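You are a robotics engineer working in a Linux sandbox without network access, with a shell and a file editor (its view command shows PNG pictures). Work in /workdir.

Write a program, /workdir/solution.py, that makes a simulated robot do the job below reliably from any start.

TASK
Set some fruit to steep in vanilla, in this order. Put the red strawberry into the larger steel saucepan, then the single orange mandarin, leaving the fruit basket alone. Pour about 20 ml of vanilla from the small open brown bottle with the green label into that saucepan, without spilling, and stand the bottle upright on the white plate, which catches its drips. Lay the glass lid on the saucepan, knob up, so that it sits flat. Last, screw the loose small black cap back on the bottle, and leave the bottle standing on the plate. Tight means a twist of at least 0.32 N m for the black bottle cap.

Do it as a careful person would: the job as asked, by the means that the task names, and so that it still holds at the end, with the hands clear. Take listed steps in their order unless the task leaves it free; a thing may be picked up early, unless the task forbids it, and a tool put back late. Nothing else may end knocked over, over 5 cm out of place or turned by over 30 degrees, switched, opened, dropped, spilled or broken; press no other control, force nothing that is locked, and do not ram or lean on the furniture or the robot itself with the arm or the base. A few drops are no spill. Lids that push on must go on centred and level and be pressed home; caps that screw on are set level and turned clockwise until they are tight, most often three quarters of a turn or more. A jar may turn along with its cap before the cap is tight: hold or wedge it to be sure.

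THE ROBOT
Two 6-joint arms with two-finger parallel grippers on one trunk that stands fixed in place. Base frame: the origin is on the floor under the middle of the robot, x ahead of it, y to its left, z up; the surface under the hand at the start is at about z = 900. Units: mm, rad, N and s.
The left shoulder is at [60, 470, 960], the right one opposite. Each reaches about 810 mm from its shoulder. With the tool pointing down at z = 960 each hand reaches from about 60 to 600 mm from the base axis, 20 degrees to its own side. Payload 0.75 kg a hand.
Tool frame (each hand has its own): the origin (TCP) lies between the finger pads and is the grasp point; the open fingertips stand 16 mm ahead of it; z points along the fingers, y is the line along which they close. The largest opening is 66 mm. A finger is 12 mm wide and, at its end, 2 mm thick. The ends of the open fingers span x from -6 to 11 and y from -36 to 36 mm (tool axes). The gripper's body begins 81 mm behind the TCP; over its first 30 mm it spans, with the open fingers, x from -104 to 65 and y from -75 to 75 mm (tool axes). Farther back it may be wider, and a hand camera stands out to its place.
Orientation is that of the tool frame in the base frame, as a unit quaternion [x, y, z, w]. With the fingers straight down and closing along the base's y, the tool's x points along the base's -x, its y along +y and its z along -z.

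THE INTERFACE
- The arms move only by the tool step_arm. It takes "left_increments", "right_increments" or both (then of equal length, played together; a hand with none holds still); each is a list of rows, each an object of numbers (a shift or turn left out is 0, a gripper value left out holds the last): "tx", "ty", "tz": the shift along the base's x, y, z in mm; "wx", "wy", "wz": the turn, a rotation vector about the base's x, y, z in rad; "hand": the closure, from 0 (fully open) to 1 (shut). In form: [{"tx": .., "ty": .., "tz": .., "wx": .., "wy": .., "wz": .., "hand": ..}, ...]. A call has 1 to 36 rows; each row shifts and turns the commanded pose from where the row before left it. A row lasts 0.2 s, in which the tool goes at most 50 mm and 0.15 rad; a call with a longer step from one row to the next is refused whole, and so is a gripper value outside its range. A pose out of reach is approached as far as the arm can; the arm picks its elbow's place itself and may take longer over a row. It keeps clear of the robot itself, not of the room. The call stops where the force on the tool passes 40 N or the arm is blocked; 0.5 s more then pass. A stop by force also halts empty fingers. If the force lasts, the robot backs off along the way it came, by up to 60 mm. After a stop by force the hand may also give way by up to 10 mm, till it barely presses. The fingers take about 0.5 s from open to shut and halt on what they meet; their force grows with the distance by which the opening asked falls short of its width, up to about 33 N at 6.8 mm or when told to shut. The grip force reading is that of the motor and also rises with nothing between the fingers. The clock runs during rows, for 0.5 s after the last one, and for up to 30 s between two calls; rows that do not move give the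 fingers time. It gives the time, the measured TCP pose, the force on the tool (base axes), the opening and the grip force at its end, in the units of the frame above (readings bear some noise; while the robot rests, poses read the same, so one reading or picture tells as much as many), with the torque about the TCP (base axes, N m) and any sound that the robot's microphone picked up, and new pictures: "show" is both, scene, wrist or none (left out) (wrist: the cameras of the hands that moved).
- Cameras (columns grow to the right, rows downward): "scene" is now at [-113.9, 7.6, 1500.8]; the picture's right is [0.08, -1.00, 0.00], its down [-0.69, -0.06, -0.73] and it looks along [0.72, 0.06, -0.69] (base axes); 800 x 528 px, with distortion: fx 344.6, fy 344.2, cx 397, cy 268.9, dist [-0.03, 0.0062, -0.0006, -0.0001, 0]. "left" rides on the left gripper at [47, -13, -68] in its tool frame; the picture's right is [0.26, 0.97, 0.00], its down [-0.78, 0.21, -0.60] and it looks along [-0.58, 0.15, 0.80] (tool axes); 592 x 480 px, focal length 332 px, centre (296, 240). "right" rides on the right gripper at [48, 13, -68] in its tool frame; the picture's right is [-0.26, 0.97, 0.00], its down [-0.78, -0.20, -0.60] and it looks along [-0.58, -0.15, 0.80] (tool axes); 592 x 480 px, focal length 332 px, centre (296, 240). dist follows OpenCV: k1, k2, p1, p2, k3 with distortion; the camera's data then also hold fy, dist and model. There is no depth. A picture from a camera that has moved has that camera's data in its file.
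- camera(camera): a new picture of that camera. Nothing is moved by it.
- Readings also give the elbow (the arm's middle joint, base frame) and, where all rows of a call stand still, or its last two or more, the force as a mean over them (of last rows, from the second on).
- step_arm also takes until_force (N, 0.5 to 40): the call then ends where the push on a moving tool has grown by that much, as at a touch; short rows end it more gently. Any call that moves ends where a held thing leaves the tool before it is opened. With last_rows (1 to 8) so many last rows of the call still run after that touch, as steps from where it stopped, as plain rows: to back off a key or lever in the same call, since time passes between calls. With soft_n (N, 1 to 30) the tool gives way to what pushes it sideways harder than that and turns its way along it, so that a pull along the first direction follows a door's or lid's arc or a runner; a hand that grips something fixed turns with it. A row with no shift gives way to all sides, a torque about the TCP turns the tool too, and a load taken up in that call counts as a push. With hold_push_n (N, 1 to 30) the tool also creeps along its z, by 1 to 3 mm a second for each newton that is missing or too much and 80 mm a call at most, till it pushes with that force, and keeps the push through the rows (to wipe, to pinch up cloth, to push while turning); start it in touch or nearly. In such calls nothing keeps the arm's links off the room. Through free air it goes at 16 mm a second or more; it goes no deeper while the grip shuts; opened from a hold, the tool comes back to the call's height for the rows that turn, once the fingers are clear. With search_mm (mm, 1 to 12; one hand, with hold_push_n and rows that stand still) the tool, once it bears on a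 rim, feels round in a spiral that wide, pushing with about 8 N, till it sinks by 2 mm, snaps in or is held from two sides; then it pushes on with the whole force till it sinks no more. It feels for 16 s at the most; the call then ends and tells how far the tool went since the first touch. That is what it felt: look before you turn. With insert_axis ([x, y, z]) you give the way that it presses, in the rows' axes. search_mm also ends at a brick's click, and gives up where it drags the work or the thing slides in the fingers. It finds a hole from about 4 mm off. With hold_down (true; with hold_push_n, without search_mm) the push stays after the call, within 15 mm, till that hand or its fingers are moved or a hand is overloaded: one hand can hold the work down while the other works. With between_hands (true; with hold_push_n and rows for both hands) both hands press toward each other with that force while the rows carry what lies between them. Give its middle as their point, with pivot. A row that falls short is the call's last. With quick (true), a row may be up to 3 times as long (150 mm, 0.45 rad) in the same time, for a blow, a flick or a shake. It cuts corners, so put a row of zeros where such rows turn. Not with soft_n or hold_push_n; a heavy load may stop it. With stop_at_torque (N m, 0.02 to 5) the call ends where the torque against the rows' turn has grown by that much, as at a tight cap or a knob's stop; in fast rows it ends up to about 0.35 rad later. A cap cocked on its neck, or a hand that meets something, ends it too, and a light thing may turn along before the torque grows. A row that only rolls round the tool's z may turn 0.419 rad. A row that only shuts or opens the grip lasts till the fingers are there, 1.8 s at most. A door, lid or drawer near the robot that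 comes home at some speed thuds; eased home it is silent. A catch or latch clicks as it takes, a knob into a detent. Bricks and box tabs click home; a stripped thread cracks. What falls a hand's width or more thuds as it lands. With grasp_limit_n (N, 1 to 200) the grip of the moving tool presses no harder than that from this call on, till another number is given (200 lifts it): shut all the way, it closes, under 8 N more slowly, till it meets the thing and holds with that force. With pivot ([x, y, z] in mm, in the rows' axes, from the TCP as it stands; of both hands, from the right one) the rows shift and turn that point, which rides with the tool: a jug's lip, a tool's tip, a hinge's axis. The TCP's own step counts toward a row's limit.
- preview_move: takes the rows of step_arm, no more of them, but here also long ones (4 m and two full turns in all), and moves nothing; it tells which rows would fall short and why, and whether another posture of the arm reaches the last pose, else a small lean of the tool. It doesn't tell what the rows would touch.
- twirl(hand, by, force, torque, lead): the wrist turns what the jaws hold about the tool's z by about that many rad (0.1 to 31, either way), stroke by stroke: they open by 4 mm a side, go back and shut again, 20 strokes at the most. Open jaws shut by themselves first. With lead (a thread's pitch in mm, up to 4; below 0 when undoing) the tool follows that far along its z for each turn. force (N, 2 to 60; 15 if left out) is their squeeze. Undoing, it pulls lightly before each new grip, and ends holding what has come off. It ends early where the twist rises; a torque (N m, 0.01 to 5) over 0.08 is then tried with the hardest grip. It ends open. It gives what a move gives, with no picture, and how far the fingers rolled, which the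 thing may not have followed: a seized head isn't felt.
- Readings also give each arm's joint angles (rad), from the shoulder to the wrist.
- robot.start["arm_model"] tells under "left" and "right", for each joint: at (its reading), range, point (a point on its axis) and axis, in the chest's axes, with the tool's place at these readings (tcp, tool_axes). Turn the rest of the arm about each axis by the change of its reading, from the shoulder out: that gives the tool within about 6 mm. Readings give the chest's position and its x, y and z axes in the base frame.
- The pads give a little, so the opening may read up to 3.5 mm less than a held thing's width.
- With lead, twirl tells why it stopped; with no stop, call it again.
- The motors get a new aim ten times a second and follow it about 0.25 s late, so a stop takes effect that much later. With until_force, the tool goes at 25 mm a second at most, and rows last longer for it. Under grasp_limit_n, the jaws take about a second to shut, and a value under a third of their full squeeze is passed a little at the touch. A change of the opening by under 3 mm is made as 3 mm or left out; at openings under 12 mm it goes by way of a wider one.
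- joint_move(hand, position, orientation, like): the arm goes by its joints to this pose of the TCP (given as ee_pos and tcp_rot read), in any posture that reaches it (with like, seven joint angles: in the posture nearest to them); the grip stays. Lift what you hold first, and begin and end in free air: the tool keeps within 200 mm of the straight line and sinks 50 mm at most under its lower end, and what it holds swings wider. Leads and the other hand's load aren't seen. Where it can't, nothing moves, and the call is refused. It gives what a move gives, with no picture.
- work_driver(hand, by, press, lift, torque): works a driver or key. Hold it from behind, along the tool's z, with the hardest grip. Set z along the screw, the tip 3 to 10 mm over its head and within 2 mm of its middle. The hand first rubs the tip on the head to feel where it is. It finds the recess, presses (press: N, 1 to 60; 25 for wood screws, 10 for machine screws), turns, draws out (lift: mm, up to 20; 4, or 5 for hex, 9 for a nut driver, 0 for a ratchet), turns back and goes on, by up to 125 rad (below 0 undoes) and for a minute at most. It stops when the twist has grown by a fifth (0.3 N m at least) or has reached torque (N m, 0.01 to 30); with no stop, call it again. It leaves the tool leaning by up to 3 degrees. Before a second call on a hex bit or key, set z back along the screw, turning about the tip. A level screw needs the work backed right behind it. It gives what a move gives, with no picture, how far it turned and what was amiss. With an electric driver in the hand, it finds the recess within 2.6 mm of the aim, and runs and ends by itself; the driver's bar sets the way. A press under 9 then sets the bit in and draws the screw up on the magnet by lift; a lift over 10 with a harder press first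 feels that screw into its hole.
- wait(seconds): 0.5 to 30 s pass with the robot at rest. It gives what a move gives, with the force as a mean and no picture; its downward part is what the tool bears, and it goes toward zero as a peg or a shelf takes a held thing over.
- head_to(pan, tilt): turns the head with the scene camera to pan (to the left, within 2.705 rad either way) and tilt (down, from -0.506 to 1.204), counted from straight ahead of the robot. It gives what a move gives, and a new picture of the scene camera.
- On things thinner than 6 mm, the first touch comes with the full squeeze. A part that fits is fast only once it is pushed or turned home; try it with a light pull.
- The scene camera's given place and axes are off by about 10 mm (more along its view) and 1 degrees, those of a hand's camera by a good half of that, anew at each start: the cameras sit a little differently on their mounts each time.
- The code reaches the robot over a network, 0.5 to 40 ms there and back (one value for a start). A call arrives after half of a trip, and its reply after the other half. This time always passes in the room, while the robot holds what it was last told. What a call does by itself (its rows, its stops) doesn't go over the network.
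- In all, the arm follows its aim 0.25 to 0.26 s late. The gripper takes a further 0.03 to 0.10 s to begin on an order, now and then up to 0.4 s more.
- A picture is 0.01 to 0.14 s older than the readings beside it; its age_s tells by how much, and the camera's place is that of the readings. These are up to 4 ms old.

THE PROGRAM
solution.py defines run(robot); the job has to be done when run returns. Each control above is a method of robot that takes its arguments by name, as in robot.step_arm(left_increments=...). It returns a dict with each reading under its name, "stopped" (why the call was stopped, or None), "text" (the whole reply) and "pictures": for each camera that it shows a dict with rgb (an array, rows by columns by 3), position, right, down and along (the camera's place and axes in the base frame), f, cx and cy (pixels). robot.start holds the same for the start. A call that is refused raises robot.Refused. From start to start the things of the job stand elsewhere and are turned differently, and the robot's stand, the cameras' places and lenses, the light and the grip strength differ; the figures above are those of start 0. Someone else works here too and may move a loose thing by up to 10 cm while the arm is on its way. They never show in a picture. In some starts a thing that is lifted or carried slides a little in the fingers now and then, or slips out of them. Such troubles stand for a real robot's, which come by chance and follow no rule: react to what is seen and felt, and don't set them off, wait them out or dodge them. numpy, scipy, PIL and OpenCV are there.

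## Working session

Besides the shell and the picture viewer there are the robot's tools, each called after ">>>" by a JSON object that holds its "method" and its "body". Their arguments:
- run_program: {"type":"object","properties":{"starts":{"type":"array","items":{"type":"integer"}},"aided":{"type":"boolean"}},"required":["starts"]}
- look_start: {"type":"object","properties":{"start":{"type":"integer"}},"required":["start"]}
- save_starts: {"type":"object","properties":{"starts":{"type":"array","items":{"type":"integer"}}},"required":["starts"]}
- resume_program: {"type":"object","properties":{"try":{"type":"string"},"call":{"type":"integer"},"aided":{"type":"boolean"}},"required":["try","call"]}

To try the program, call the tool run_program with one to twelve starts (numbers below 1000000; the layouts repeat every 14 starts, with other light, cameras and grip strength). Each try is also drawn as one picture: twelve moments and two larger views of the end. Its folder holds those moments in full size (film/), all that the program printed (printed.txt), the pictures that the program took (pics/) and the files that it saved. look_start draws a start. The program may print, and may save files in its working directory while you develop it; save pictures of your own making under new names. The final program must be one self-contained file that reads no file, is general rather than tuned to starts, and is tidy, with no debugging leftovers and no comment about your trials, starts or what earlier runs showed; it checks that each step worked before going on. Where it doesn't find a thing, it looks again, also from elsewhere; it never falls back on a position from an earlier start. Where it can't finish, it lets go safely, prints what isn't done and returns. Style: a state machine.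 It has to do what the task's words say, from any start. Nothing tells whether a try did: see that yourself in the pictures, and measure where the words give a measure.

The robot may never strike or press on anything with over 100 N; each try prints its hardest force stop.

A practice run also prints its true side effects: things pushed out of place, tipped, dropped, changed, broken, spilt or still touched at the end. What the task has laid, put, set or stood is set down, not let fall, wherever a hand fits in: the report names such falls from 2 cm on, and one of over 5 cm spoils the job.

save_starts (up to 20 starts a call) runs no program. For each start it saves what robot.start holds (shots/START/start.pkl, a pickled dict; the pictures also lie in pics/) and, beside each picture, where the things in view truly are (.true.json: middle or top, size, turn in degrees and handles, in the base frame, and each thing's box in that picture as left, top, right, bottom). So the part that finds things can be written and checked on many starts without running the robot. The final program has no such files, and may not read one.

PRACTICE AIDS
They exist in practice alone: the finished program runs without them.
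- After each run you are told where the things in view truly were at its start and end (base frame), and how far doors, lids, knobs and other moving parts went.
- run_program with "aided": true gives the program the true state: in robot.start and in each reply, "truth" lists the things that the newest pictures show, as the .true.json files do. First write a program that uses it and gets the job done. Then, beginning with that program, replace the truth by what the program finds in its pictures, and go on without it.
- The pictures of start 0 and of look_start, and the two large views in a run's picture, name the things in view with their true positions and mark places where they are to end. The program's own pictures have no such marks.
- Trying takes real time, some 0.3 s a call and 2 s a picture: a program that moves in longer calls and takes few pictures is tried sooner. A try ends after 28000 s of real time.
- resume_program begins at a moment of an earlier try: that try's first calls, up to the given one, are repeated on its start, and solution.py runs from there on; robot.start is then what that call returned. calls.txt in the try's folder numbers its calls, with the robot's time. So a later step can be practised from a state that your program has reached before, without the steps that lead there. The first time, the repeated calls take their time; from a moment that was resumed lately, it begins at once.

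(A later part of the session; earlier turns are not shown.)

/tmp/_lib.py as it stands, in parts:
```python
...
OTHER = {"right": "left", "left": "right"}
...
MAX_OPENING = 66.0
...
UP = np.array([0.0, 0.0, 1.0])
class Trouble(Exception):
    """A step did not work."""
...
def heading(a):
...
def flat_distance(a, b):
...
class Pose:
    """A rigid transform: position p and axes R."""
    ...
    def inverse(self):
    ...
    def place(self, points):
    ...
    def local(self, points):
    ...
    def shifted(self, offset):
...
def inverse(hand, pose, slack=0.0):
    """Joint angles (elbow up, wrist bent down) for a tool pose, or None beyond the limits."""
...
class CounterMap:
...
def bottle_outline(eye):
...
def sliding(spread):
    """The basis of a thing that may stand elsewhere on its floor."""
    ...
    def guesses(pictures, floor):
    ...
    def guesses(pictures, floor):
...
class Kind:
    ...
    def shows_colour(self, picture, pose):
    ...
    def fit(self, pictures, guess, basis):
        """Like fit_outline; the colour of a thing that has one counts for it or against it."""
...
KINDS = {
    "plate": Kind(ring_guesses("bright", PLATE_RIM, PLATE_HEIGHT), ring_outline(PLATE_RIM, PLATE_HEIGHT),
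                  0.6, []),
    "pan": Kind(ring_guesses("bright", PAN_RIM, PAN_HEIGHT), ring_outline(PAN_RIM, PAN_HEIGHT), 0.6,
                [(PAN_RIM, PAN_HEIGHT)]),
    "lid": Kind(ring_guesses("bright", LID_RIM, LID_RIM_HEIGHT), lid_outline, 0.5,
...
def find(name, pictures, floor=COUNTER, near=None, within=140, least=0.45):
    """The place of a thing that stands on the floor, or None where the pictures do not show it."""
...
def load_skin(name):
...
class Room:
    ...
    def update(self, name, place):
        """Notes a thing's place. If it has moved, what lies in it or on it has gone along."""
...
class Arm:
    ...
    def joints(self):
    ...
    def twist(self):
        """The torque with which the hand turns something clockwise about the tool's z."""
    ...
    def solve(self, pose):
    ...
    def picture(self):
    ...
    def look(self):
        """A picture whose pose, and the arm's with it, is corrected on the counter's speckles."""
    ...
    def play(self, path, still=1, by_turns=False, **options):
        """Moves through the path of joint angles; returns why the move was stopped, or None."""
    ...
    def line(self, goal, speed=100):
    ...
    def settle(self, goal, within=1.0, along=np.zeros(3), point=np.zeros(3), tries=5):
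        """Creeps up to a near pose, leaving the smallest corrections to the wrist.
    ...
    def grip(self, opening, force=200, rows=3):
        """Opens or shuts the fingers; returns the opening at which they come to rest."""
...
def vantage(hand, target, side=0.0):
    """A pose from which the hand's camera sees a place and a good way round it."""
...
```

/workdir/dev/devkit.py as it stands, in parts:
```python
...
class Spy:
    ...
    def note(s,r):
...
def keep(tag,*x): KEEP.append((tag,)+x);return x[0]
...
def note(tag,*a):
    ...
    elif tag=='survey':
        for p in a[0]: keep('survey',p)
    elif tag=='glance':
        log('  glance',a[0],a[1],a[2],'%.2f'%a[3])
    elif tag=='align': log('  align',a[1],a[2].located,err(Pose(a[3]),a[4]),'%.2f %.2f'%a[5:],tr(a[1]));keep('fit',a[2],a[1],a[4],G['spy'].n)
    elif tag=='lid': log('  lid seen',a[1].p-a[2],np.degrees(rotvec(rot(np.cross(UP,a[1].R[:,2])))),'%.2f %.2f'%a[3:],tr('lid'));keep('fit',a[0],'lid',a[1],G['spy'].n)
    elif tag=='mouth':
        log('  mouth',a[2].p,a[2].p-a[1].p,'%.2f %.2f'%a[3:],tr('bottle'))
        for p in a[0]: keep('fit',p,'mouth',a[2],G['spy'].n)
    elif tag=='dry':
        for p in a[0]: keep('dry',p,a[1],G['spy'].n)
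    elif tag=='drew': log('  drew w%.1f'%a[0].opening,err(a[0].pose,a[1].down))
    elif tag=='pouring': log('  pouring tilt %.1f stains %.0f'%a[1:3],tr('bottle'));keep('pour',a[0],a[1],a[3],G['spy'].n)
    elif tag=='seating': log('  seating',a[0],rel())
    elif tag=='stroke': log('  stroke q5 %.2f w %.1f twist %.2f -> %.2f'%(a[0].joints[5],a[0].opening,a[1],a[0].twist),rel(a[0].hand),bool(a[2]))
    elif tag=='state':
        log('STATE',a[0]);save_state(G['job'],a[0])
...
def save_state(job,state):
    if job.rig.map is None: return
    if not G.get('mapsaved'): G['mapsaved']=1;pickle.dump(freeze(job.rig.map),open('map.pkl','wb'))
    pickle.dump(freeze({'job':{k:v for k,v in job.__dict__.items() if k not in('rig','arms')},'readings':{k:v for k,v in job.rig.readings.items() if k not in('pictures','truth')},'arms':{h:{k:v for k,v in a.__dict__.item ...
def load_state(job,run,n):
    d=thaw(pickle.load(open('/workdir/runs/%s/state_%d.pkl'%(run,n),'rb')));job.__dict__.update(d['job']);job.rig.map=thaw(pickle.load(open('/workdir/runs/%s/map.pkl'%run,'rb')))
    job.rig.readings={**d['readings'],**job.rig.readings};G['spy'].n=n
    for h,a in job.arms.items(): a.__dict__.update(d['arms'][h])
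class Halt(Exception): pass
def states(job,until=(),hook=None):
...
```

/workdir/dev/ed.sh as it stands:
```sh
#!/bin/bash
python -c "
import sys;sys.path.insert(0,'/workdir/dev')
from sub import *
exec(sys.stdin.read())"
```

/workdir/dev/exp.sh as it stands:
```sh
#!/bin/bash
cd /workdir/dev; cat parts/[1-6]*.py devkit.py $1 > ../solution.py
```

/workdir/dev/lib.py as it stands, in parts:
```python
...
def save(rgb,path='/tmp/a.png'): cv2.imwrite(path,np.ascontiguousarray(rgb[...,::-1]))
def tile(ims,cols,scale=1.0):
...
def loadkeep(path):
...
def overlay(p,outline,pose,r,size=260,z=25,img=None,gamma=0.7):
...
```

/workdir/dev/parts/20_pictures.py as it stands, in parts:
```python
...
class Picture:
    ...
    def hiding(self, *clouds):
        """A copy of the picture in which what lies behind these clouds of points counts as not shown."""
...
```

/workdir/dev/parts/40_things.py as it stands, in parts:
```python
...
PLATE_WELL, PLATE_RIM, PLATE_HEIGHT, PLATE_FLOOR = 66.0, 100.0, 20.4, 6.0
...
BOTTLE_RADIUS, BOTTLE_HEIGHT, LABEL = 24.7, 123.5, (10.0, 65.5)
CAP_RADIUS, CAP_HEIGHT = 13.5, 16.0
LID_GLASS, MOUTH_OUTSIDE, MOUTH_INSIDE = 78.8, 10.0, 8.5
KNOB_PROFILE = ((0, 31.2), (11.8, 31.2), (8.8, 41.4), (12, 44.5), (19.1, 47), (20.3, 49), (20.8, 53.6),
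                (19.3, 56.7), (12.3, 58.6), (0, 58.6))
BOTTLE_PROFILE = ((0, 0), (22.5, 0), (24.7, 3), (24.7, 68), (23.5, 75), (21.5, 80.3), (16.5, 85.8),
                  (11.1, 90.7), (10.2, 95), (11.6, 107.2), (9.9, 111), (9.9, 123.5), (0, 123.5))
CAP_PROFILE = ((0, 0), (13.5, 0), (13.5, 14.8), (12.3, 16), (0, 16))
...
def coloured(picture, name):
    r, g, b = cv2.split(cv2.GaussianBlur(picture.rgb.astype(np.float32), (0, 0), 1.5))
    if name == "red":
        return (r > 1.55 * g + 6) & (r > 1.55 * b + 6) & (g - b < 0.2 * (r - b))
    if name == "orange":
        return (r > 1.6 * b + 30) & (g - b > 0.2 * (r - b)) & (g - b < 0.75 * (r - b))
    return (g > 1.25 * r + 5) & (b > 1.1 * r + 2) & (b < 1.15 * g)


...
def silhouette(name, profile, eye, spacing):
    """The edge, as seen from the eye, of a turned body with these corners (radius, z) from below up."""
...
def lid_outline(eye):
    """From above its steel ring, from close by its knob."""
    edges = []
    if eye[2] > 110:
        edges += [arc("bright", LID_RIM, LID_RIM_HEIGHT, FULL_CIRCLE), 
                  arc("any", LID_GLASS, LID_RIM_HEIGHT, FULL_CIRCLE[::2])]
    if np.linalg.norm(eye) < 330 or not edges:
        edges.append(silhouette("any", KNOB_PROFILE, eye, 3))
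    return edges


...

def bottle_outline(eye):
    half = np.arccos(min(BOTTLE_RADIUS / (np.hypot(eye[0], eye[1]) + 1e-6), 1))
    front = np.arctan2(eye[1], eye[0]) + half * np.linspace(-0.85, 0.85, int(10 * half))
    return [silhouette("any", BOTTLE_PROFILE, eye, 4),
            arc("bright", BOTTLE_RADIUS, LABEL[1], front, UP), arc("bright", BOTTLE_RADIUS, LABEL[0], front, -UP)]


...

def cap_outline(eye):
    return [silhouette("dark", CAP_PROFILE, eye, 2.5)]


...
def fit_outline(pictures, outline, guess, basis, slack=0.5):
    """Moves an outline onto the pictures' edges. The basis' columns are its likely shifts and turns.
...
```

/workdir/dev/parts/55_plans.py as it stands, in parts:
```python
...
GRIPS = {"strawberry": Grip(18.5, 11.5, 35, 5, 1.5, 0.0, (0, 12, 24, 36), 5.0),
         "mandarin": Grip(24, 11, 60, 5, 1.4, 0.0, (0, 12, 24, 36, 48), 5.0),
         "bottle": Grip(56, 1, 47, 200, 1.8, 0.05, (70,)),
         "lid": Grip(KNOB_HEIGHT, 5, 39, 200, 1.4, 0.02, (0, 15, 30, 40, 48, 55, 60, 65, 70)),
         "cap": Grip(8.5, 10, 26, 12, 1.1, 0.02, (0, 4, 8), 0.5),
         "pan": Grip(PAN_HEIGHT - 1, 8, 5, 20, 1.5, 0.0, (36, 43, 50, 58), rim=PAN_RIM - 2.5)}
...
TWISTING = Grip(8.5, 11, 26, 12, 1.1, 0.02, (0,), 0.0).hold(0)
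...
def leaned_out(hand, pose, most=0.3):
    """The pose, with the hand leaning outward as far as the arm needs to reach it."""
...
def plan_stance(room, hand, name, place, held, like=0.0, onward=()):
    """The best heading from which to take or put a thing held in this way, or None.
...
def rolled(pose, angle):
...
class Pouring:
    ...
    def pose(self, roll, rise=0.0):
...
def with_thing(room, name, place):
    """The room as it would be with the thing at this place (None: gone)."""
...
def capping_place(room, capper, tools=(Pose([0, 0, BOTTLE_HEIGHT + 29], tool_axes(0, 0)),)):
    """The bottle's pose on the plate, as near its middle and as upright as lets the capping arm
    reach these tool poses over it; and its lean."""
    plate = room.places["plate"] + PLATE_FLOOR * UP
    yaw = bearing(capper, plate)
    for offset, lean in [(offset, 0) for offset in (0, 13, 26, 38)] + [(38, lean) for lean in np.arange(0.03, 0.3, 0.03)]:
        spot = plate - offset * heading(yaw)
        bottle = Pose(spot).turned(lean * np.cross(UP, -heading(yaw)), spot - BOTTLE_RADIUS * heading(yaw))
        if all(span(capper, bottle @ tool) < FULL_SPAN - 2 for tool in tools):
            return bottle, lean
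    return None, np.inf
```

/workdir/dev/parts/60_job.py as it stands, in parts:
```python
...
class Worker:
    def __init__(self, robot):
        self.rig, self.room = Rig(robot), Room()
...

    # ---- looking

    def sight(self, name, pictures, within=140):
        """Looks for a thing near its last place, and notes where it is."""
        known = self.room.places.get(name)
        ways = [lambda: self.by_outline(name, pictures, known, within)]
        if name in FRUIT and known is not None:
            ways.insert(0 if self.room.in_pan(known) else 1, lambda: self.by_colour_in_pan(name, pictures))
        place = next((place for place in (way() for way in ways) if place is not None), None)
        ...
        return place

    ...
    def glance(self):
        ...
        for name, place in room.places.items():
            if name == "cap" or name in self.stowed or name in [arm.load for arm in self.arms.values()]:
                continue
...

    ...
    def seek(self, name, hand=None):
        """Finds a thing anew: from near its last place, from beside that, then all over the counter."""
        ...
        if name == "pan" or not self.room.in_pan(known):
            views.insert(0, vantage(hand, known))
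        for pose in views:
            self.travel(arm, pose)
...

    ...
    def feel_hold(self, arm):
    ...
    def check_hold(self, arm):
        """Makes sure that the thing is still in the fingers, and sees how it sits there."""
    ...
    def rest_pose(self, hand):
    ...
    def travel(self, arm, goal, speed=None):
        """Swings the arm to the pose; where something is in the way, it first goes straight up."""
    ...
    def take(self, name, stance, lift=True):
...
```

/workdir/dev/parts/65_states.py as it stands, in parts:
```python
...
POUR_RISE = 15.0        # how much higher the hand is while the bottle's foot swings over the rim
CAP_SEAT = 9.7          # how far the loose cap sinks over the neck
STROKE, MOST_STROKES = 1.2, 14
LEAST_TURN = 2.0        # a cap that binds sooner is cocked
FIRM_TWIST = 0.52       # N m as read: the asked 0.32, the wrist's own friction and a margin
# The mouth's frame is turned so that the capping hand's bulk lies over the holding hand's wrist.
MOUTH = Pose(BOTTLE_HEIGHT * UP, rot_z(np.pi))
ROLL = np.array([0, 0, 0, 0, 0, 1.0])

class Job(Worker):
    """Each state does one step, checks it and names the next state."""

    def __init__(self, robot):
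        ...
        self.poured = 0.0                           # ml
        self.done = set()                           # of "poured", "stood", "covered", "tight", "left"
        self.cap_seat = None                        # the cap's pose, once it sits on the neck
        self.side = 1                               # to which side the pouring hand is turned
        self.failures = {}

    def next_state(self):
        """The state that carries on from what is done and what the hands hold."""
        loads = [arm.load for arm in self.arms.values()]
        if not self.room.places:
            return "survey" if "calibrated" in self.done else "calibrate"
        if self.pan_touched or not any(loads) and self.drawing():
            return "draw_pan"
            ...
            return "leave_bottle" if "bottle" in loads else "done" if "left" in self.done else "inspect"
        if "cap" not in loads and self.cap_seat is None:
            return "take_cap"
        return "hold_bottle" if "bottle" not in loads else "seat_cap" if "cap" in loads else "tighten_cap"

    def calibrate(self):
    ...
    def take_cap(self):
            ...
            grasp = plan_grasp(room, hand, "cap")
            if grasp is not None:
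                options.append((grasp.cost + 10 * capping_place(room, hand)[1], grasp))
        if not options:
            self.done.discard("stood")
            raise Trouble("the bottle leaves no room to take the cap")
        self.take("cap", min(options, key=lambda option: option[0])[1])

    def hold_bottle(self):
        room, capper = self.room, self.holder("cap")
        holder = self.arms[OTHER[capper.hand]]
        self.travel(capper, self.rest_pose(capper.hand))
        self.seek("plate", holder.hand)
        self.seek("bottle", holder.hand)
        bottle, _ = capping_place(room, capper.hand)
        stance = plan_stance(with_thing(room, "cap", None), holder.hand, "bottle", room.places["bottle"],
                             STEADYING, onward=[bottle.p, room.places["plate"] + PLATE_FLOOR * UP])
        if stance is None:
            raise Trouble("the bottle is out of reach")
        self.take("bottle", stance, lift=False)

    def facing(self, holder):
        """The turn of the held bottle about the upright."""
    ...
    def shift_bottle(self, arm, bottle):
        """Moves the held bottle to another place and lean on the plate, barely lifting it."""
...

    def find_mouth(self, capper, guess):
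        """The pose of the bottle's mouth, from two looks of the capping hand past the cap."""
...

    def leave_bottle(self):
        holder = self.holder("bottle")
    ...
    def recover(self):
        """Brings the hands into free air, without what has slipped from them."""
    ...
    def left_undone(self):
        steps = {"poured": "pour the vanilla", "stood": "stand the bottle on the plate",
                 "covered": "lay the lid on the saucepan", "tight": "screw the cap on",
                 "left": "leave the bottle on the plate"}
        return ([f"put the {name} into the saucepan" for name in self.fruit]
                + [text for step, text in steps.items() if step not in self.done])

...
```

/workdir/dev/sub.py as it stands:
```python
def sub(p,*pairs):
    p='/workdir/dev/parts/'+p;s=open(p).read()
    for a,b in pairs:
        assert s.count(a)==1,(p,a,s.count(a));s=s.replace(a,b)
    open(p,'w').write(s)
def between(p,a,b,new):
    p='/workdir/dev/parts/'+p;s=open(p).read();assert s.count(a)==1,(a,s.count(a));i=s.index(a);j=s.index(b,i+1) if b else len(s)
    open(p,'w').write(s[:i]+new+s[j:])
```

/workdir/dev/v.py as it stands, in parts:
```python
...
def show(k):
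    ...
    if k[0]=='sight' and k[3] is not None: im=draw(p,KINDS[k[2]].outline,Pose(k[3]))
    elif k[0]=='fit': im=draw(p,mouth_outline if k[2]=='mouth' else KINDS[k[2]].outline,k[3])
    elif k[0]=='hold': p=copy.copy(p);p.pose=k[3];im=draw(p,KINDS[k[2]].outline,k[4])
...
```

```bash
cd /workdir/dev; ./ed.sh <<'E'
between('65_states.py','    def hold_bottle(self):','    def facing(self','''    def hold_bottle(self):
        room, holder = self.room, self.arms[OTHER[self.capper.hand]]
        self.travel(self.capper, self.rest_pose(self.capper.hand))
        self.seek("plate", holder.hand)
        self.seek("bottle", holder.hand)
        bottle, _ = capping_place(room, self.capper.hand)
        stance = plan_stance(with_thing(room, "cap", None), holder.hand, "bottle", room.places["bottle"],
                             STEADYING, onward=[bottle.p, room.places["plate"] + PLATE_FLOOR * UP])
        if stance is None:
            raise Trouble("the bottle is out of reach")
        self.take("bottle", stance, lift=False)

''')
between('65_states.py','    def find_mouth(self','    def leave_bottle(self','''    def find_mouth(self, outline):
        """Brings the bottle within the capping hand's reach, which then looks twice at its mouth."""
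        capper, holder, pictures = self.capper, self.holder("bottle"), []
        mouth = self.facing(holder) @ MOUTH
        tools = mouth @ Pose(10 * UP) @ capper.held.inverse(), mouth @ TWISTING.inverse()
        self.shift_bottle(holder, capping_place(self.room, capper.hand, tools)[0])
        guess = holder.pose @ holder.held @ MOUTH
        for side in (-18, 18):
            self.travel(capper, leaned_out(capper.hand, guess @ Pose([14, side, 30]) @ capper.held.inverse()), 80)
            pictures.append(capper.look())
            if capper.load:
                self.feel_hold(capper)
                pictures[-1] = pictures[-1].hiding((capper.pose @ capper.held).place(1.05 * load_skin("cap")))
        pictures = [picture for picture in pictures if picture.located]
        mouth, support, visible = fit_outline(pictures, outline, guess, np.diag([4, 4, 1, 0, 0, 0])[:, :3], 0.3)
        note("mouth", pictures, guess, mouth, support, visible)
        if visible < 0.5 or capper.load and support < 0.35:
            raise Trouble("the bottle's mouth is not to be seen")
        return mouth

    def seat_cap(self):
        capper, mouth = self.capper, self.find_mouth(mouth_outline)
        self.check_hold(capper)
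        axis = mouth.R[:, 2]

        def tool(height):
            return mouth @ Pose(height * UP) @ capper.held.inverse()
        capper.line(tool(10), 40)
        capper.settle(tool(5), within=1.0, along=axis, point=capper.held.p)
        capper.look()
        capper.settle(tool(4), within=0.6, along=axis, point=capper.held.p)
        for _ in range(4):
            capper.line(tool(-CAP_SEAT - 4), 15)
            self.feel_hold(capper)
            capper.look()
            depth = -mouth.local((capper.pose @ capper.held).p)[2]
            note("seating", mouth.local((capper.pose @ capper.held).p))
            if depth > CAP_SEAT - 1.5:
                break
        else:
            raise Trouble("the cap does not go onto the neck")
        capper.load = None
        capper.grip(GRIPS["cap"].width + 10)
        self.cap_seat, self.turned = mouth @ Pose(-min(depth, CAP_SEAT + 2) * UP), 0.0
        self.done.add("seated")

    def return_to_cap(self):
        """Brings the fingers back round the cap, after they have lost it on the neck."""
        capper = self.capper
        capper.held = TWISTING
        capper.grip(MAX_OPENING)
        seat = self.find_mouth(capped_outline) @ Pose(-(CAP_SEAT + 2) * UP)
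        for height in (15, 0):
            tool = seat @ Pose(height * UP) @ TWISTING.inverse()
            capper.line(leaned_out(capper.hand, tool), 40)
        capper.settle(tool, within=1.2, point=TWISTING.p)
        self.cap_seat = seat

    def feel_cap(self):
        width = self.capper.opening
        if abs(width - GRIPS["cap"].width) > 2.5:
            self.cap_seat = None
            if 10 < width < GRIPS["cap"].width:
                self.done.discard("seated")
            raise Trouble("the fingers have lost the cap" if "seated" in self.done else "the bottle's neck is bare")

    def stroke(self, way):
        """Takes the cap anew and turns it, pressing lightly. Tells whether it may have bound."""
        capper, start = self.capper, rolled(self.cap_seat @ TWISTING.inverse(), -way * STROKE / 2)
        capper.grip(GRIPS["cap"].width + 10, rows=1)
        capper.line(start, 300)
        capper.settle(start, within=1.2, point=TWISTING.p, tries=2)
        capper.grip(0, rows=1)
        self.feel_cap()
        first = capper.joints
        pressed = capper.solve(capper.pose.shifted(-1.5 * (way > 0) * self.cap_seat.R[:, 2]))
        stopped = capper.play(pressed + np.outer(np.linspace(0, way * STROKE, 13), ROLL),
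                              stop_at_torque=0.3 if way > 0 else 1.0)
        note("stroke", capper, 0, stopped)
        self.turned += capper.joints[5] - first[5]
        self.feel_cap()
        return bool(stopped) or capper.twist > BINDING_TWIST

    def wrench(self, twist):
        """Turns the cap on by small steps; tells whether it takes this twist."""
        for _ in range(14):
            self.capper.play([self.capper.joints + 0.02 * ROLL], still=3)
            note("stroke", self.capper, 0, None)
            self.feel_cap()
            if self.capper.twist > twist:
                return True
        return False

    def tighten_cap(self):
        for _ in range(MOST_STROKES):
            self.feel_hold(self.holder("bottle"))
            if not self.stroke(1):
                continue
            if self.turned > LEAST_TURN and self.wrench(FIRM_TWIST):
                return self.done.add("tight")
            if self.turned <= LEAST_TURN and self.wrench(BINDING_TWIST + 0.1):
                break
        for _ in range(min(int(self.turned / STROKE) + 1, 5)):
            self.stroke(-1)
        self.capper.load, self.capper.held, self.cap_seat = "cap", TWISTING, None
        self.done.discard("seated")
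        raise Trouble("the cap does not run on its thread")

''')
sub('65_states.py',
('''        if "cap" not in loads and self.cap_seat is None:
            return "take_cap"
        return "hold_bottle" if "bottle" not in loads else "seat_cap" if "cap" in loads else "tighten_cap"
''','''        if "cap" not in loads and "seated" not in self.done:
            return "take_cap"
        if "bottle" not in loads:
            return "hold_bottle"
        return "seat_cap" if "cap" in loads else "return_to_cap" if self.cap_seat is None else "tighten_cap"
'''),
('''        self.done = set()                           # of "poured", "stood", "covered", "tight", "left"
        self.cap_seat = None                        # the cap's pose, once it sits on the neck
''','''        self.done = set()                           # of "calibrated", "seated" and the STEPS
        self.capper = None                          # the arm that has taken the cap
        self.cap_seat = None                        # the cap's pose, while the fingers are round it on the neck
        self.turned = 0.0                           # how far it has been turned there
'''),
('''        self.take("cap", min(options, key=lambda option: option[0])[1])
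''','''        self.capper = self.arms[self.take("cap", min(options, key=lambda option: option[0])[1]).hand]
'''),
("FIRM_TWIST = 0.52 ","BINDING_TWIST = 0.2\nFIRM_TWIST = 0.52 "),
("\n\nclass Job(Worker):",'''STEPS = {"poured": "pour the vanilla", "stood": "stand the bottle on the plate",
         "covered": "lay the lid on the saucepan", "tight": "screw the cap on", "left": "leave the bottle on the plate"}


class Job(Worker):'''),
('''        steps = {"poured": "pour the vanilla", "stood": "stand the bottle on the plate",
                 "covered": "lay the lid on the saucepan", "tight": "screw the cap on",
                 "left": "leave the bottle on the plate"}
''',''),("in steps.items()","in STEPS.items()"),
('''            if grasp is not None:
                options.append((grasp.cost + 10 * capping_place(room, hand)[1], grasp))
''','''            if grasp is not None:
                options.append((grasp.cost + 10 * capping_place(room, hand)[1], grasp))
'''))
sub('55_plans.py',('''            return bottle, lean
    return None, np.inf''','''            break
    return bottle, lean'''))
sub('40_things.py',('''def cap_outline(eye):''','''def capped_outline(eye):
    """The cap on the neck, in the mouth's frame."""
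    return [silhouette("any", np.array(CAP_PROFILE) - [0, CAP_SEAT + 2], eye, 2.5)]


def cap_outline(eye):'''),
("CAP_RADIUS, CAP_HEIGHT = 13.5, 16.0\n","CAP_RADIUS, CAP_HEIGHT = 13.5, 16.0\nCAP_SEAT = 9.7                  # how far the loose cap sinks over the neck\n"))
sub('65_states.py',("CAP_SEAT = 9.7          # how far the loose cap sinks over the neck\n",""))
sub('60_job.py',('''        known = self.room.places.get(name)
''','''        known = self.room.places.get(name)
        if name == "cap" and "bottle" in self.room.places and "bottle" not in self.loads():
            pictures = [picture.hiding(self.room.places["bottle"] + load_skin("bottle")) for picture in pictures]
'''),
('''    # ---- looking
''','''    def loads(self):
        return [arm.load for arm in self.arms.values() if arm.load]

    # ---- looking
'''),
("name in [arm.load for arm in self.arms.values()]:","name in self.loads():"))
s=open('/workdir/dev/parts/65_states.py').read()
s=s.replace("loads = [arm.load for arm in self.arms.values()]\n        if not self.room","loads = self.loads()\n        if not self.room").replace("not any(loads) and","not loads and").replace('''        loads = [arm.load for arm in self.arms.values()]
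        capping = "stood" in self.done and ("cap" in loads or''','''        capping = "stood" in self.done and ("cap" in self.loads() or''')
open('/workdir/dev/parts/65_states.py','w').write(s)
E
python - <<'E'
s=open('devkit.py').read()
s=s.replace("if k not in('rig','arms')}","if k not in('rig','arms','capper')},'capper':job.capper and job.capper.hand")
s=s.replace("    for h,a in job.arms.items(): a.__dict__.update(d['arms'][h])","    for h,a in job.arms.items(): a.__dict__.update(d['arms'][h])\n    job.capper=job.arms.get(d.get('capper'))")
s=s.replace("keep('fit',p,'mouth',a[2],G['spy'].n)","keep('fit',p,'mouth' if G['job'].capper.load else 'capped',a[2],G['spy'].n)")
open('devkit.py','w').write(s)
s=open('v.py').read()
s=s.replace("mouth_outline if k[2]=='mouth' else","mouth_outline if k[2]=='mouth' else capped_outline if k[2]=='capped' else")
open('v.py','w').write(s)
E
cat > e22.py <<'E'
def body(job,spy):
    load_state(job,'034_start9',375);job.capper=job.arms['right'];job.done.add('seated');job.turned=7;job.failures={}
    job.recover()
    states(job)
E
./exp.sh e22.py; grep -n 'def hiding' -A14 parts/20_pictures.py; sed -n '80,83p' ../runs/034_start9/calls.txt;  sed -n '373,377p' ../runs/034_start9/calls.txt
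```

```text
70:    def hiding(self, *clouds):
71-        """A copy of the picture in which what lies behind these clouds of points counts as not shown."""
72-        mask = np.zeros(self.grey.shape, np.uint8)
73-        for points in clouds:
74-            uv = self.project(points[self.pose.local(points)[:, 2] > 10])
75-            if len(uv):
76-                cv2.fillConvexPoly(mask, cv2.convexHull(np.clip(uv, -4000, 4000).astype(np.int32)), 1)
77-        hidden = copy.copy(self)
78-        hidden.clear = self.clear & (mask == 0)
79-        return hidden
80-
81-    def from_above(self, image, z, low, size, pitch):
82-        """The image as seen on the level z: columns along x, rows along y, from the corner low."""
83-        level = np.array([[pitch, 0, low[0]], [0, pitch, low[1]], [0, 0, z]], float)
84-        level[:, 2] -= self.pose.p
80 137.4 s step_arm
81 138.4 s step_arm
82 141.3 s step_arm
83 143.7 s step_arm
373 597.5 s step_arm
374 598.6 s step_arm
375 600.0 s step_arm
376 602.4 s step_arm
377 604.3 s step_arm
```

```bash
cd /workdir/dev; ./ed.sh <<'E'
sub('55_plans.py',('''            break
    return bottle, lean''','''            return bottle, lean
    return bottle, np.inf'''),("reach these tool poses over it; and its lean.","reach these tool poses over it; and its lean, which is infinite where none will do."))
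E
./exp.sh e22.py
```

```text
(no output)
```

>>> {"method": "resume_program", "body": {"try": "034_start9", "call": 375, "aided": true}}

```text
start 9: the program ran to its end; ended at 760 s after 90 calls; force stops 1, the hardest at 40 N; side effects: mandarin was let fall 2 cm into its place; picture: runs/035_start9/film.png
truly, at the start (base frame, mm): strawberry middle [294.0, -306.0, 922.0], turned -5.0 degrees; saucepan middle [693.0, -20.0, 949.0], turned 0.0 degrees; mandarin middle [563.0, 222.0, 923.0], turned 162.0 degrees; vanilla extract bottle middle [545.0, -209.0, 962.0], turned -132.0 degrees; side plate middle [395.0, -60.0, 910.0], turned -90.0 degrees; saucepan lid middle [362.0, 186.0, 929.0], turned -171.0 degrees; silicone spatula middle [430.0, 450.0, 906.0], turned -90.0 degrees; ramekin middle [650.0, -460.0, 923.0], turned -90.0 degrees; hob power key middle [644.0, 455.0, 903.0], slid to -0.0 (shut 0.0, open 2.0); hob plus key middle [644.0, 492.0, 903.0], slid to -0.0 (shut 0.0, open 2.0); hob minus key middle [644.0, 520.0, 903.0], slid to -0.0 (shut 0.0, open 2.0); back right ring key middle [644.0, 557.0, 903.0], slid to -0.0 (shut 0.0, open 2.0); front right ring key middle [644.0, 583.0, 903.0], slid to -0.0 (shut 0.0, open 2.0); black bottle cap middle [395.0, -112.0, 914.0], turned -90.0 degrees; back left ring key middle [644.0, 609.0, 903.0], slid to -0.0 (shut 0.0, open 2.0)
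truly, at the end (base frame, mm): strawberry middle [635.0, -16.0, 927.0], turned 30.0 degrees; saucepan middle [663.0, -38.0, 949.0], turned 6.0 degrees; mandarin middle [594.0, -36.0, 928.0], turned 114.0 degrees; vanilla extract bottle middle [397.0, -59.0, 968.0], turned -121.0 degrees; side plate middle [395.0, -60.0, 910.0], turned -90.0 degrees; saucepan lid middle [581.0, -48.0, 1016.0], turned 162.0 degrees; silicone spatula middle [430.0, 450.0, 906.0], turned -90.0 degrees; ramekin middle [650.0, -460.0, 923.0], turned -90.0 degrees; black bottle cap middle [397.0, -59.0, 1025.0], turned 172.0 degrees; whisk middle [730.0, -340.0, 927.0], turned 3.0 degrees; top baking drawer middle [495.0, 315.0, 756.0], slid to 0.0 (shut 0.0, open 380.0)
truly, parts that move: hob power key slides from 0 (shut) to 2 (open) mm: -0 at the start, -0 to -0 on the way, -0 at the end; hob plus key slides from 0 (shut) to 2 (open) mm: -0 at the start, -0 to -0 on the way, -0 at the end; hob minus key slides from 0 (shut) to 2 (open) mm: -0 at the start, -0 to -0 on the way, -0 at the end; back right ring key slides from 0 (shut) to 2 (open) mm: -0 at the start, -0 to -0 on the way, -0 at the end; front right ring key slides from 0 (shut) to 2 (open) mm: -0 at the start, -0 to -0 on the way, -0 at the end; back left ring key slides from 0 (shut) to 2 (open) mm: -0 at the start, -0 to -0 on the way, -0 at the end; top baking drawer slides from 0 (shut) to 380 (open) mm: 0 at the start, 0 to 0 on the way, 0 at the end; dial turns from 0 (shut) to 355 (open) degrees: 0 at the start, 0 to 0 on the way, 0 at the end
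Done, with about 0 ml poured.
sim 760 s, real 171 s
```

```bash
cd /workdir/dev; cat ../runs/035_start9/log.txt | grep -v '    fit' | sed 's/ b \[.*\]//; s/tcp.*//' | cut -c1-140 | head -60
```

```text
[380 614] TRUTH moved black bottle cap [374.0, -72.0, 1026.0] [386.0, -57.0, 1027.0] 8 
[380 614]   settled left [-0.5 -1.4 -0.9] [-0.4 -0.3 -0.2] 0
[381 615]   shifted [400.3 -60.6 910. ] [400.  -60.6 906. ]
[382 618] TRUTH moved vanilla extract bottle [394.0, -59.0, 971.0] [403.0, -62.0, 968.0] 0 
[382 618] TRUTH moved black bottle cap [385.0, -57.0, 1026.0] [403.0, -62.0, 1025.0] 0 
[383 620] STATE hold_bottle
[386 625]   sight plate [400.4 -60.6 900. ] truth ([395.0, -60.0, 910.0], 0) [340]
[388 626]   sight bottle None truth ([403.0, -62.0, 968.0], 0) [342]
[390 633]   sight bottle None truth ([403.0, -62.0, 968.0], 0) [787]
[392 635]   sight bottle None truth ([403.0, -62.0, 968.0], 0) [973]
[418 682]   sight bottle [407.7 -63.6 906. ] truth ([403.0, -62.0, 968.0], 0) [2520, 2546]
[420 689]   align bottle False [ 0.5 -3.   2.2] [-0.2 -0.4 -0.4] 0.66 0.68 ([403.0, -62.0, 968.0], 0)
[422 691]   settled left [ 0.7  0.7 -0.7] [-0.2  0.2  0. ] 1
[424 693]   align bottle False [-7.7 -0.1 -1. ] [-0.4  1.   0.3] 0.85 0.68 ([403.0, -62.0, 968.0], 0)
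[425 694]   settled left [-0.4  0.6 -0.2] [0.2 0.1 0.1] 1
[426 696]   took bottle left w47.2 tilt 75 [-0.2  1.6  1.1] [ 0.2 -0.1  0.3]
[427 696]   hold bottle w47.2 [ 0.7  0.2 -0.6] [ 0.   0.3 -0.1] 0.70 0.61 False ([403.0, -63.0, 968.0], 0)
[427 696]   hold bottle w47.2 [ 0.1 -0.1 -0.4] [ 0.   0.6 -0.1] 0.72 0.60 False ([403.0, -63.0, 968.0], 0)
[427 696] STATE return_to_cap
[429 700] TRUTH moved black bottle cap [403.0, -63.0, 1025.0] [380.0, -76.0, 1029.0] 0 
[430 701] TRUTH moved black bottle cap [380.0, -76.0, 1029.0] [379.0, -79.0, 1030.0] 0 
[430 701]   settled left [ 0.2 -0.6 -1.7] [-0.3 -0.1  0.5] 1
[431 702] TRUTH moved black bottle cap [379.0, -79.0, 1030.0] [379.0, -79.0, 1025.0] 1 
[431 702]   shifted [384.  -81.9 906.9] [383.7 -80.6 906. ]
[435 712]   mouth [ 383.5  -80.6 1027.5] [ 0.5  0.5 -2.9] 0.93 2.00 ([379.0, -81.0, 968.0], 0)
[437 715]   settled right [-0.6 -0.8  0.4] [-0.1  0.1  0.1] 0
[437 715] STATE tighten_cap
[440 719]   settled right [ 0.6 -0.2 -0.3] [-0.  -0.1 -0. ] 1
[442 722] STOP stopped in row 4 (right hand): the torque grew by the amount asked; the commanded pose is now t spans [576, 525]
[443 722]   stroke q5 -2.55 w 25.6 twist 0.00 -> -0.58 cap-bottle [-1.  0. 57.] tilts 1 1 yaws 173.0 -121.0 True
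[445 723]   stroke q5 -2.55 w 25.6 twist 0.00 -> -0.32 cap-bottle [-1.  0. 57.] tilts 1 0 yaws 173.0 -121.0 False
[447 725]   stroke q5 -2.55 w 25.6 twist 0.00 -> -0.10 cap-bottle [-1.  0. 57.] tilts 1 0 yaws 172.0 -121.0 False
[449 726]   stroke q5 -2.54 w 25.6 twist 0.00 -> 0.21 cap-bottle [-1.  0. 57.] tilts 1 0 yaws 172.0 -121.0 False
[451 727]   stroke q5 -2.53 w 25.6 twist 0.00 -> 0.31 cap-bottle [-1.  0. 57.] tilts 0 0 yaws 172.0 -121.0 False
[453 729]   stroke q5 -2.53 w 25.6 twist 0.00 -> 0.61 cap-bottle [-1.  0. 57.] tilts 1 0 yaws 171.0 -121.0 False
[453 729] STATE leave_bottle
[457 741] TRUTH moved black bottle cap [378.0, -81.0, 1025.0] [397.0, -58.0, 1028.0] 0 
[457 741]   settled left [-1.5 -0.9 -0.7] [ 0.  -0.4 -0.1] 0
[458 742]   shifted [401.6 -60.4 909.3] [400.4 -60.6 906. ]
[459 745] TRUTH moved vanilla extract bottle [397.0, -58.0, 971.0] [397.0, -59.0, 968.0] 0 
[459 745] TRUTH moved black bottle cap [397.0, -57.0, 1028.0] [397.0, -59.0, 1025.0] 0 
[460 747] STATE inspect
[463 755]   sight bottle [402.  -58.6 906. ] truth ([397.0, -59.0, 968.0], 0) [1163]
```

```bash
cd /workdir/dev; grep -E '^\[(388|390|392) ' ../runs/035_start9/log.txt | cut -c1-120; python v.py 3 0.8 035_start9:388,390,392
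```

```text
[388 626]     fit bottle [400.3 -60.6 906. ] [407.7 -62.9 906. ] 0.28 1.00
[388 626]   sight bottle None truth ([403.0, -62.0, 968.0], 0) [342]
[390 633]     fit bottle [400.3 -60.6 906. ] [407.9 -64.4 906. ] 0.24 1.00
[390 633]   sight bottle None truth ([403.0, -62.0, 968.0], 0) [787]
[392 635]     fit bottle [400.3 -60.6 906. ] [406.6 -63.3 906. ] 0.21 1.00
[392 635]   sight bottle None truth ([403.0, -62.0, 968.0], 0) [973]
```

View /tmp/a.png

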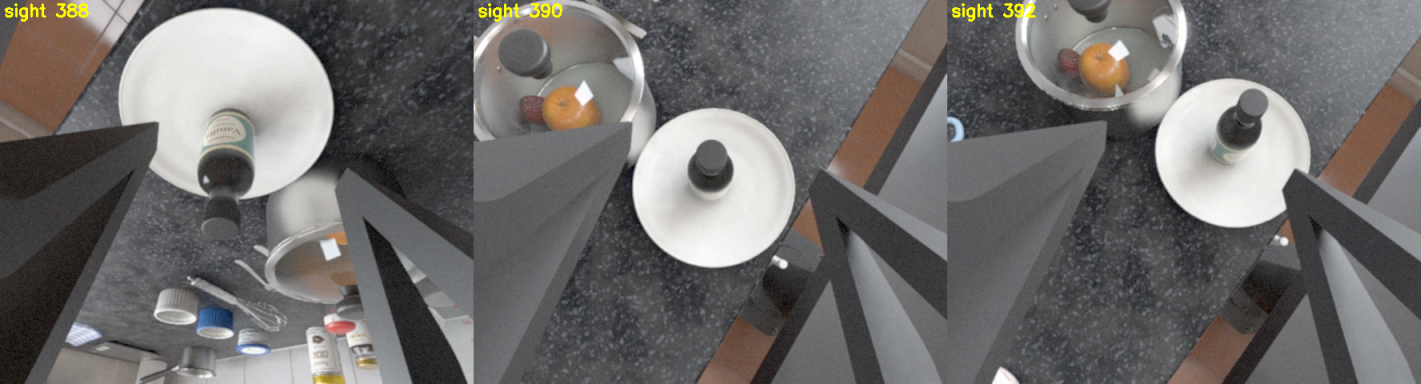

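```bash
cd /workdir/dev; cat > t42.py <<'E'
from lib import *
K=loadkeep('/workdir/runs/035_start9/keep.pkl');ims=[]
for k in K:
    if k[0]=='sight' and k[2]=='bottle':
        p=k[1];g=Pose([400.3,-60.6,906]) if k[-1]<400 else Pose(k[3])
        pose,s,v=fit_outline([p],bottle_outline,g,sliding(6));print(k[-1],pose.p,s,v,KINDS['bottle'].shows_colour(p,pose))
        im=overlay(p,bottle_outline,pose,80,340,60);ims.append(im)
        pts=np.vstack([e[1] for e in bottle_outline(pose.local(p.pose.p))]);m=p.clear&~p.hiding(pose.place(pts)).clear
        c=cv2.GaussianBlur(p.rgb.astype(np.float32),(0,0),1.5)[m];o=np.argsort(-(c[:,1]+5)/(c[:,0]+5));print([c[o[int(len(o)*f)]].round() for f in (0.005,0.02,0.05)])
save(tile(ims,4))
E
python t42.py
```

```text
388 [407.7  -62.94 906.  ] 0.4426229508196721 1.0 False
[array([61., 82., 74.], dtype=float32), array([63., 82., 75.], dtype=float32), array([83., 96., 86.], dtype=float32)]
390 [407.89 -64.4  906.  ] 0.3854166666666667 1.0 False
[array([20., 21., 21.], dtype=float32), array([24., 25., 24.], dtype=float32), array([107., 109., 103.], dtype=float32)]
392 [406.63 -63.24 906.  ] 0.36363636363636365 1.0 False
[array([66., 84., 78.], dtype=float32), array([74., 91., 83.], dtype=float32), array([ 97., 107., 103.], dtype=float32)]
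463 [401.96 -58.55 906.  ] 0.5666666666666667 1.0 True
[array([106., 206., 201.], dtype=float32), array([104., 189., 184.], dtype=float32), array([113., 187., 184.], dtype=float32)]
```

View /tmp/a.png

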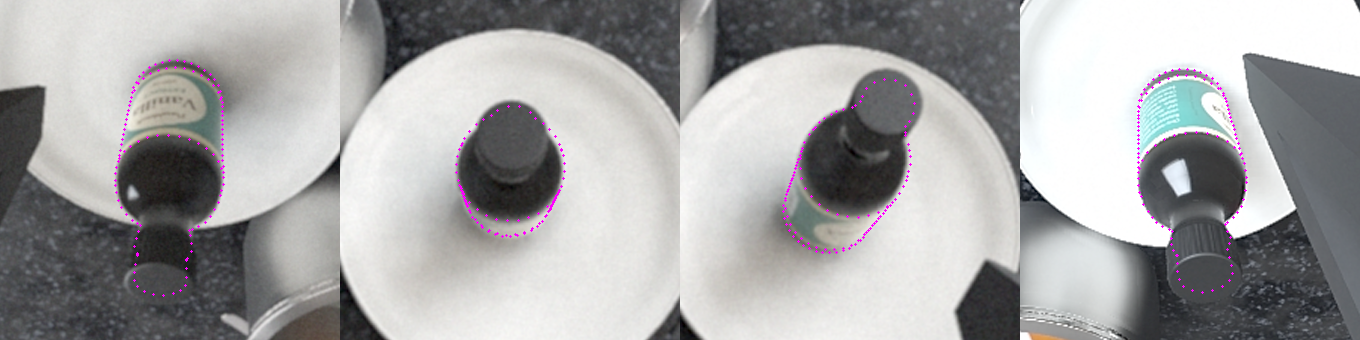

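```bash
cd /workdir/dev; cat > t43.py <<'E'
from lib import *
import sys
old_outline=bottle_outline;old_col=coloured
def new_outline(eye):
    e=old_outline(eye);n,p,t,o=e[0];m=p[:,2]<106
    return [(n,p[m],t[m],o[m])]+e[1:]
def new_col(picture,name):
    if name!='teal': return old_col(picture,name)
    r,g,b=cv2.split(cv2.GaussianBlur(picture.rgb.astype(np.float32),(0,0),1.2))
    return (g>1.15*r+4)&(b>1.05*r+2)&(b<1.1*g)
res={}
for f in sorted(glob.glob('/workdir/runs/03[1235]*/keep.pkl')):
    K=loadkeep(f);sv=[k[1] for k in K if k[0]=='survey']
    for v,(o,c) in enumerate(((old_outline,old_col),(new_outline,new_col))):
        KINDS['bottle'].outline=o;coloured=c;out=[]
        for k in K:
            if k[0]=='sight' and k[2]=='bottle':
                pose,s,vis=KINDS['bottle'].fit([k[1]],Pose(k[3] if k[3] is not None else [407,-63,906]),sliding(6));out.append('%.2f'%s)
            if k[0]=='fit' and k[2]=='bottle':
                pose,s,vis=KINDS['bottle'].fit([k[1]],k[3],sliding(2));out.append('a%.2f'%s)
        if sv:
            p=find('bottle',sv);g=KINDS['bottle'].guesses(sv,900);out.append('S %s %.2f first guess %d/%d'%(p[:2].round(1),KINDS['bottle'].fit(sv,Pose(p),sliding(2))[1],[flat_distance(x,p)<15 for x in g].index(True),len(g)))
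        print(f[14:25] if v==0 else ' '*11,*out)
E
python t43.py
```

```text
031_start14 0.85 a0.87 a0.90 a1.00 0.54 a1.06 a0.97 0.78 S [ 429.3 -211.1] 0.83 first guess 0/6
            0.90 a0.86 a1.00 a0.96 0.53 a1.09 a0.92 0.94 S [ 429.3 -211.1] 0.84 first guess 0/6
031_start15 0.83 a0.90 a0.88 S [ 410.6 -123.7] 0.80 first guess 0/8
            0.87 a0.93 a0.84 S [ 410.6 -123.8] 0.83 first guess 0/8
031_start16 0.86 a0.94 a0.97 S [485.5 -84.4] 0.88 first guess 0/8
            0.85 a0.93 a0.94 S [485.5 -84.5] 0.90 first guess 0/8
031_start22 0.72 a0.94 a0.99 a0.97 0.85 a0.97 a0.92 0.80 S [ 548.5 -330.1] 0.84 first guess 0/6
            0.70 a0.90 a1.03 a0.95 0.86 a0.98 a0.88 0.89 S [ 548.5 -330. ] 0.87 first guess 0/6
032_start15 0.83 a0.88 a0.81 a0.96 0.86 a1.02 a0.97 0.51 S [ 410.4 -123.7] 0.81 first guess 0/8
            0.86 a0.91 a0.82 a0.92 0.87 a1.05 a0.99 0.59 S [ 410.5 -123.7] 0.84 first guess 0/8
032_start16 0.87 a0.97 a0.94 a1.02 0.97 a1.07 a1.03 0.68 S [485.4 -84.5] 0.89 first guess 0/7
            0.88 a0.96 a0.88 a1.01 0.99 a1.06 a1.00 0.78 S [485.5 -84.5] 0.92 first guess 0/7
032_start18 0.76 a0.95 a0.95 a0.94 0.49 a1.01 a0.88 0.60 S [ 508. -199.] 0.76 first guess 0/10
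            0.76 a0.92 a0.97 a0.99 0.46 a1.07 a0.87 0.72 S [ 508.1 -199. ] 0.76 first guess 0/10
032_start19 0.63 a0.97 a0.93 a0.94 0.51 a1.06 a0.98 S [ 457.8 -253.4] 0.64 first guess 0/6
            0.68 a0.94 a0.97 a0.90 0.55 a1.03 a0.98 S [ 457.8 -253.4] 0.65 first guess 0/6
033_start19 0.62 a0.87 a0.94 a0.86 0.46 a1.03 a0.98 0.67 S [ 457.7 -253.4] 0.65 first guess 0/7
            0.63 a0.83 a0.98 a0.83 0.55 a0.98 a0.98 0.83 S [ 457.7 -253.5] 0.65 first guess 0/7
033_start6/ 0.68 a0.98 a0.95 a0.88 0.73 a0.93 a0.90 0.76 S [ 521.6 -214.6] 0.85 first guess 0/9
            0.69 a0.98 a0.96 a0.84 0.69 a0.95 a0.85 0.88 S [ 521.7 -214.6] 0.86 first guess 0/9
033_start7/ 0.62 a0.93 a0.90 a0.97 0.58 a1.01 a1.00 0.51 S [ 473.4 -317.7] 0.67 first guess 0/6
            0.56 a0.87 a0.91 a0.96 0.61 a1.03 a0.98 0.60 S [ 473.4 -317.7] 0.67 first guess 0/6
033_start9/ 0.89 a0.99 a0.94 a0.84 0.04 -0.07 0.01 a0.89 a0.94 0.79 S [ 549.4 -208.6] 0.83 first guess 0/7
            0.92 a0.95 a0.93 a0.86 0.03 -0.08 -0.10 a0.91 a0.96 0.94 S [ 549.4 -208.6] 0.85 first guess 0/7
035_start9/ 0.32 0.21 0.21 a0.65 a0.84 0.72
            0.33 0.25 0.28 a0.76 a0.97 0.83
```

```bash
cd /workdir/dev; cat > t44.py <<'E'
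import lib
from lib import *
old_outline=bottle_outline;old_col=coloured
def new_outline(eye):
    e=old_outline(eye);n,p,t,o=e[0];m=p[:,2]<106
    return [(n,p[m],t[m],o[m])]+e[1:]
def new_col(picture,name):
    if name!='teal': return old_col(picture,name)
    r,g,b=cv2.split(cv2.GaussianBlur(picture.rgb.astype(np.float32),(0,0),1.5))
    return (g>1.15*r+4)&(b>1.05*r+2)&(b<1.1*g)
KINDS['bottle'].outline=new_outline;lib.coloured=new_col
rng=np.random.default_rng(0);P={s:[] for s in (0.5,0.8,1.1)};N={s:[] for s in P}
for f in sorted(glob.glob('/workdir/runs/03[1235]*/keep.pkl')):
    K=loadkeep(f);sv=[k[1] for k in K if k[0]=='survey']
    S=[k for k in K if k[0] in('sight','fit') and k[2]=='bottle']
    for i,k in enumerate(S):
        if k[0]!='sight': continue
        pl=next(x[3] for x in S[i:] if x[3] is not None);pl=pl.p if isinstance(pl,Pose) else pl
        offs=[pl+rng.uniform(50,110)*heading(rng.uniform(0,6.3)) for _ in range(3)]
        for s in P:
            KINDS['bottle'].slack=s;P[s].append(KINDS['bottle'].fit([k[1]],Pose(pl),sliding(6))[1])
            N[s]+=[r[1] for r in (KINDS['bottle'].fit([k[1]],Pose(o),sliding(6)) for o in offs) if r[2]>0.5]
    if sv:
        KINDS['bottle'].slack=0.8;p=find('bottle',sv);g=KINDS['bottle'].guesses(sv,900);print('S %s %.2f %d/%d'%(p[:2].round(1),KINDS['bottle'].fit(sv,Pose(p),sliding(2))[1],[flat_distance(x,p)<15 for x in g].index(True),len(g)),end='; ')
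print()
for s in P: print(s,'pos',np.sort(P[s])[:12],'neg',np.sort(N[s])[::-1][:6])
E
python t44.py
```

```text
S [ 429.3 -211.2] 0.82 0/10; S [ 410.5 -123.8] 0.84 0/10; S [485.5 -84.5] 0.92 0/9; S [ 548.5 -329.9] 0.87 0/13; S [ 410.5 -123.7] 0.85 0/10; S [485.5 -84.5] 0.94 0/9; S [ 508. -199.] 0.78 0/14; S [ 457.8 -253.5] 0.77 0/13; S [ 457.7 -253.5] 0.76 0/14; S [ 521.8 -214.6] 0.88 0/15; S [ 473.  -317.4] 0.73 0/11; S [ 549.4 -208.7] 0.86 0/15; 
0.5 pos [0.27 0.28 0.37 0.46 0.53 0.55 0.55 0.56 0.58 0.59 0.6  0.63] neg [0.47 0.34 0.25 0.23 0.23 0.23]
0.8 pos [0.25 0.3  0.32 0.48 0.53 0.57 0.57 0.59 0.61 0.63 0.64 0.64] neg [0.55 0.39 0.25 0.23 0.22 0.2 ]
1.1 pos [0.35 0.37 0.4  0.5  0.52 0.52 0.6  0.61 0.68 0.72 0.72 0.75] neg [0.6  0.46 0.3  0.28 0.24 0.23]
```

```bash
cd /workdir/dev; ./ed.sh <<'E'
sub('40_things.py',
("    return (g > 1.25 * r + 5) & (b > 1.1 * r + 2) & (b < 1.15 * g)","    return (g > 1.15 * r + 4) & (b > 1.05 * r + 2) & (b < 1.1 * g)"),
('''def bottle_outline(eye):
''','''def bottle_outline(eye):
    """Without the top, which the cap may cover."""
    name, *edge = silhouette("any", BOTTLE_PROFILE, eye, 4)
'''),
('''    return [silhouette("any", BOTTLE_PROFILE, eye, 4),
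''','''    return [(name, *(part[edge[0][:, 2] < 106] for part in edge)),
'''),("FULL_CIRCLE), \n","FULL_CIRCLE),\n"))
sub('60_job.py',
('''            views.insert(0, vantage(hand, known))
''','''            views = [vantage(hand, known), views[0], vantage(hand, known, 0.25), views[1]]
'''))
E
./exp.sh e14.py
```

```text
(no output)
```

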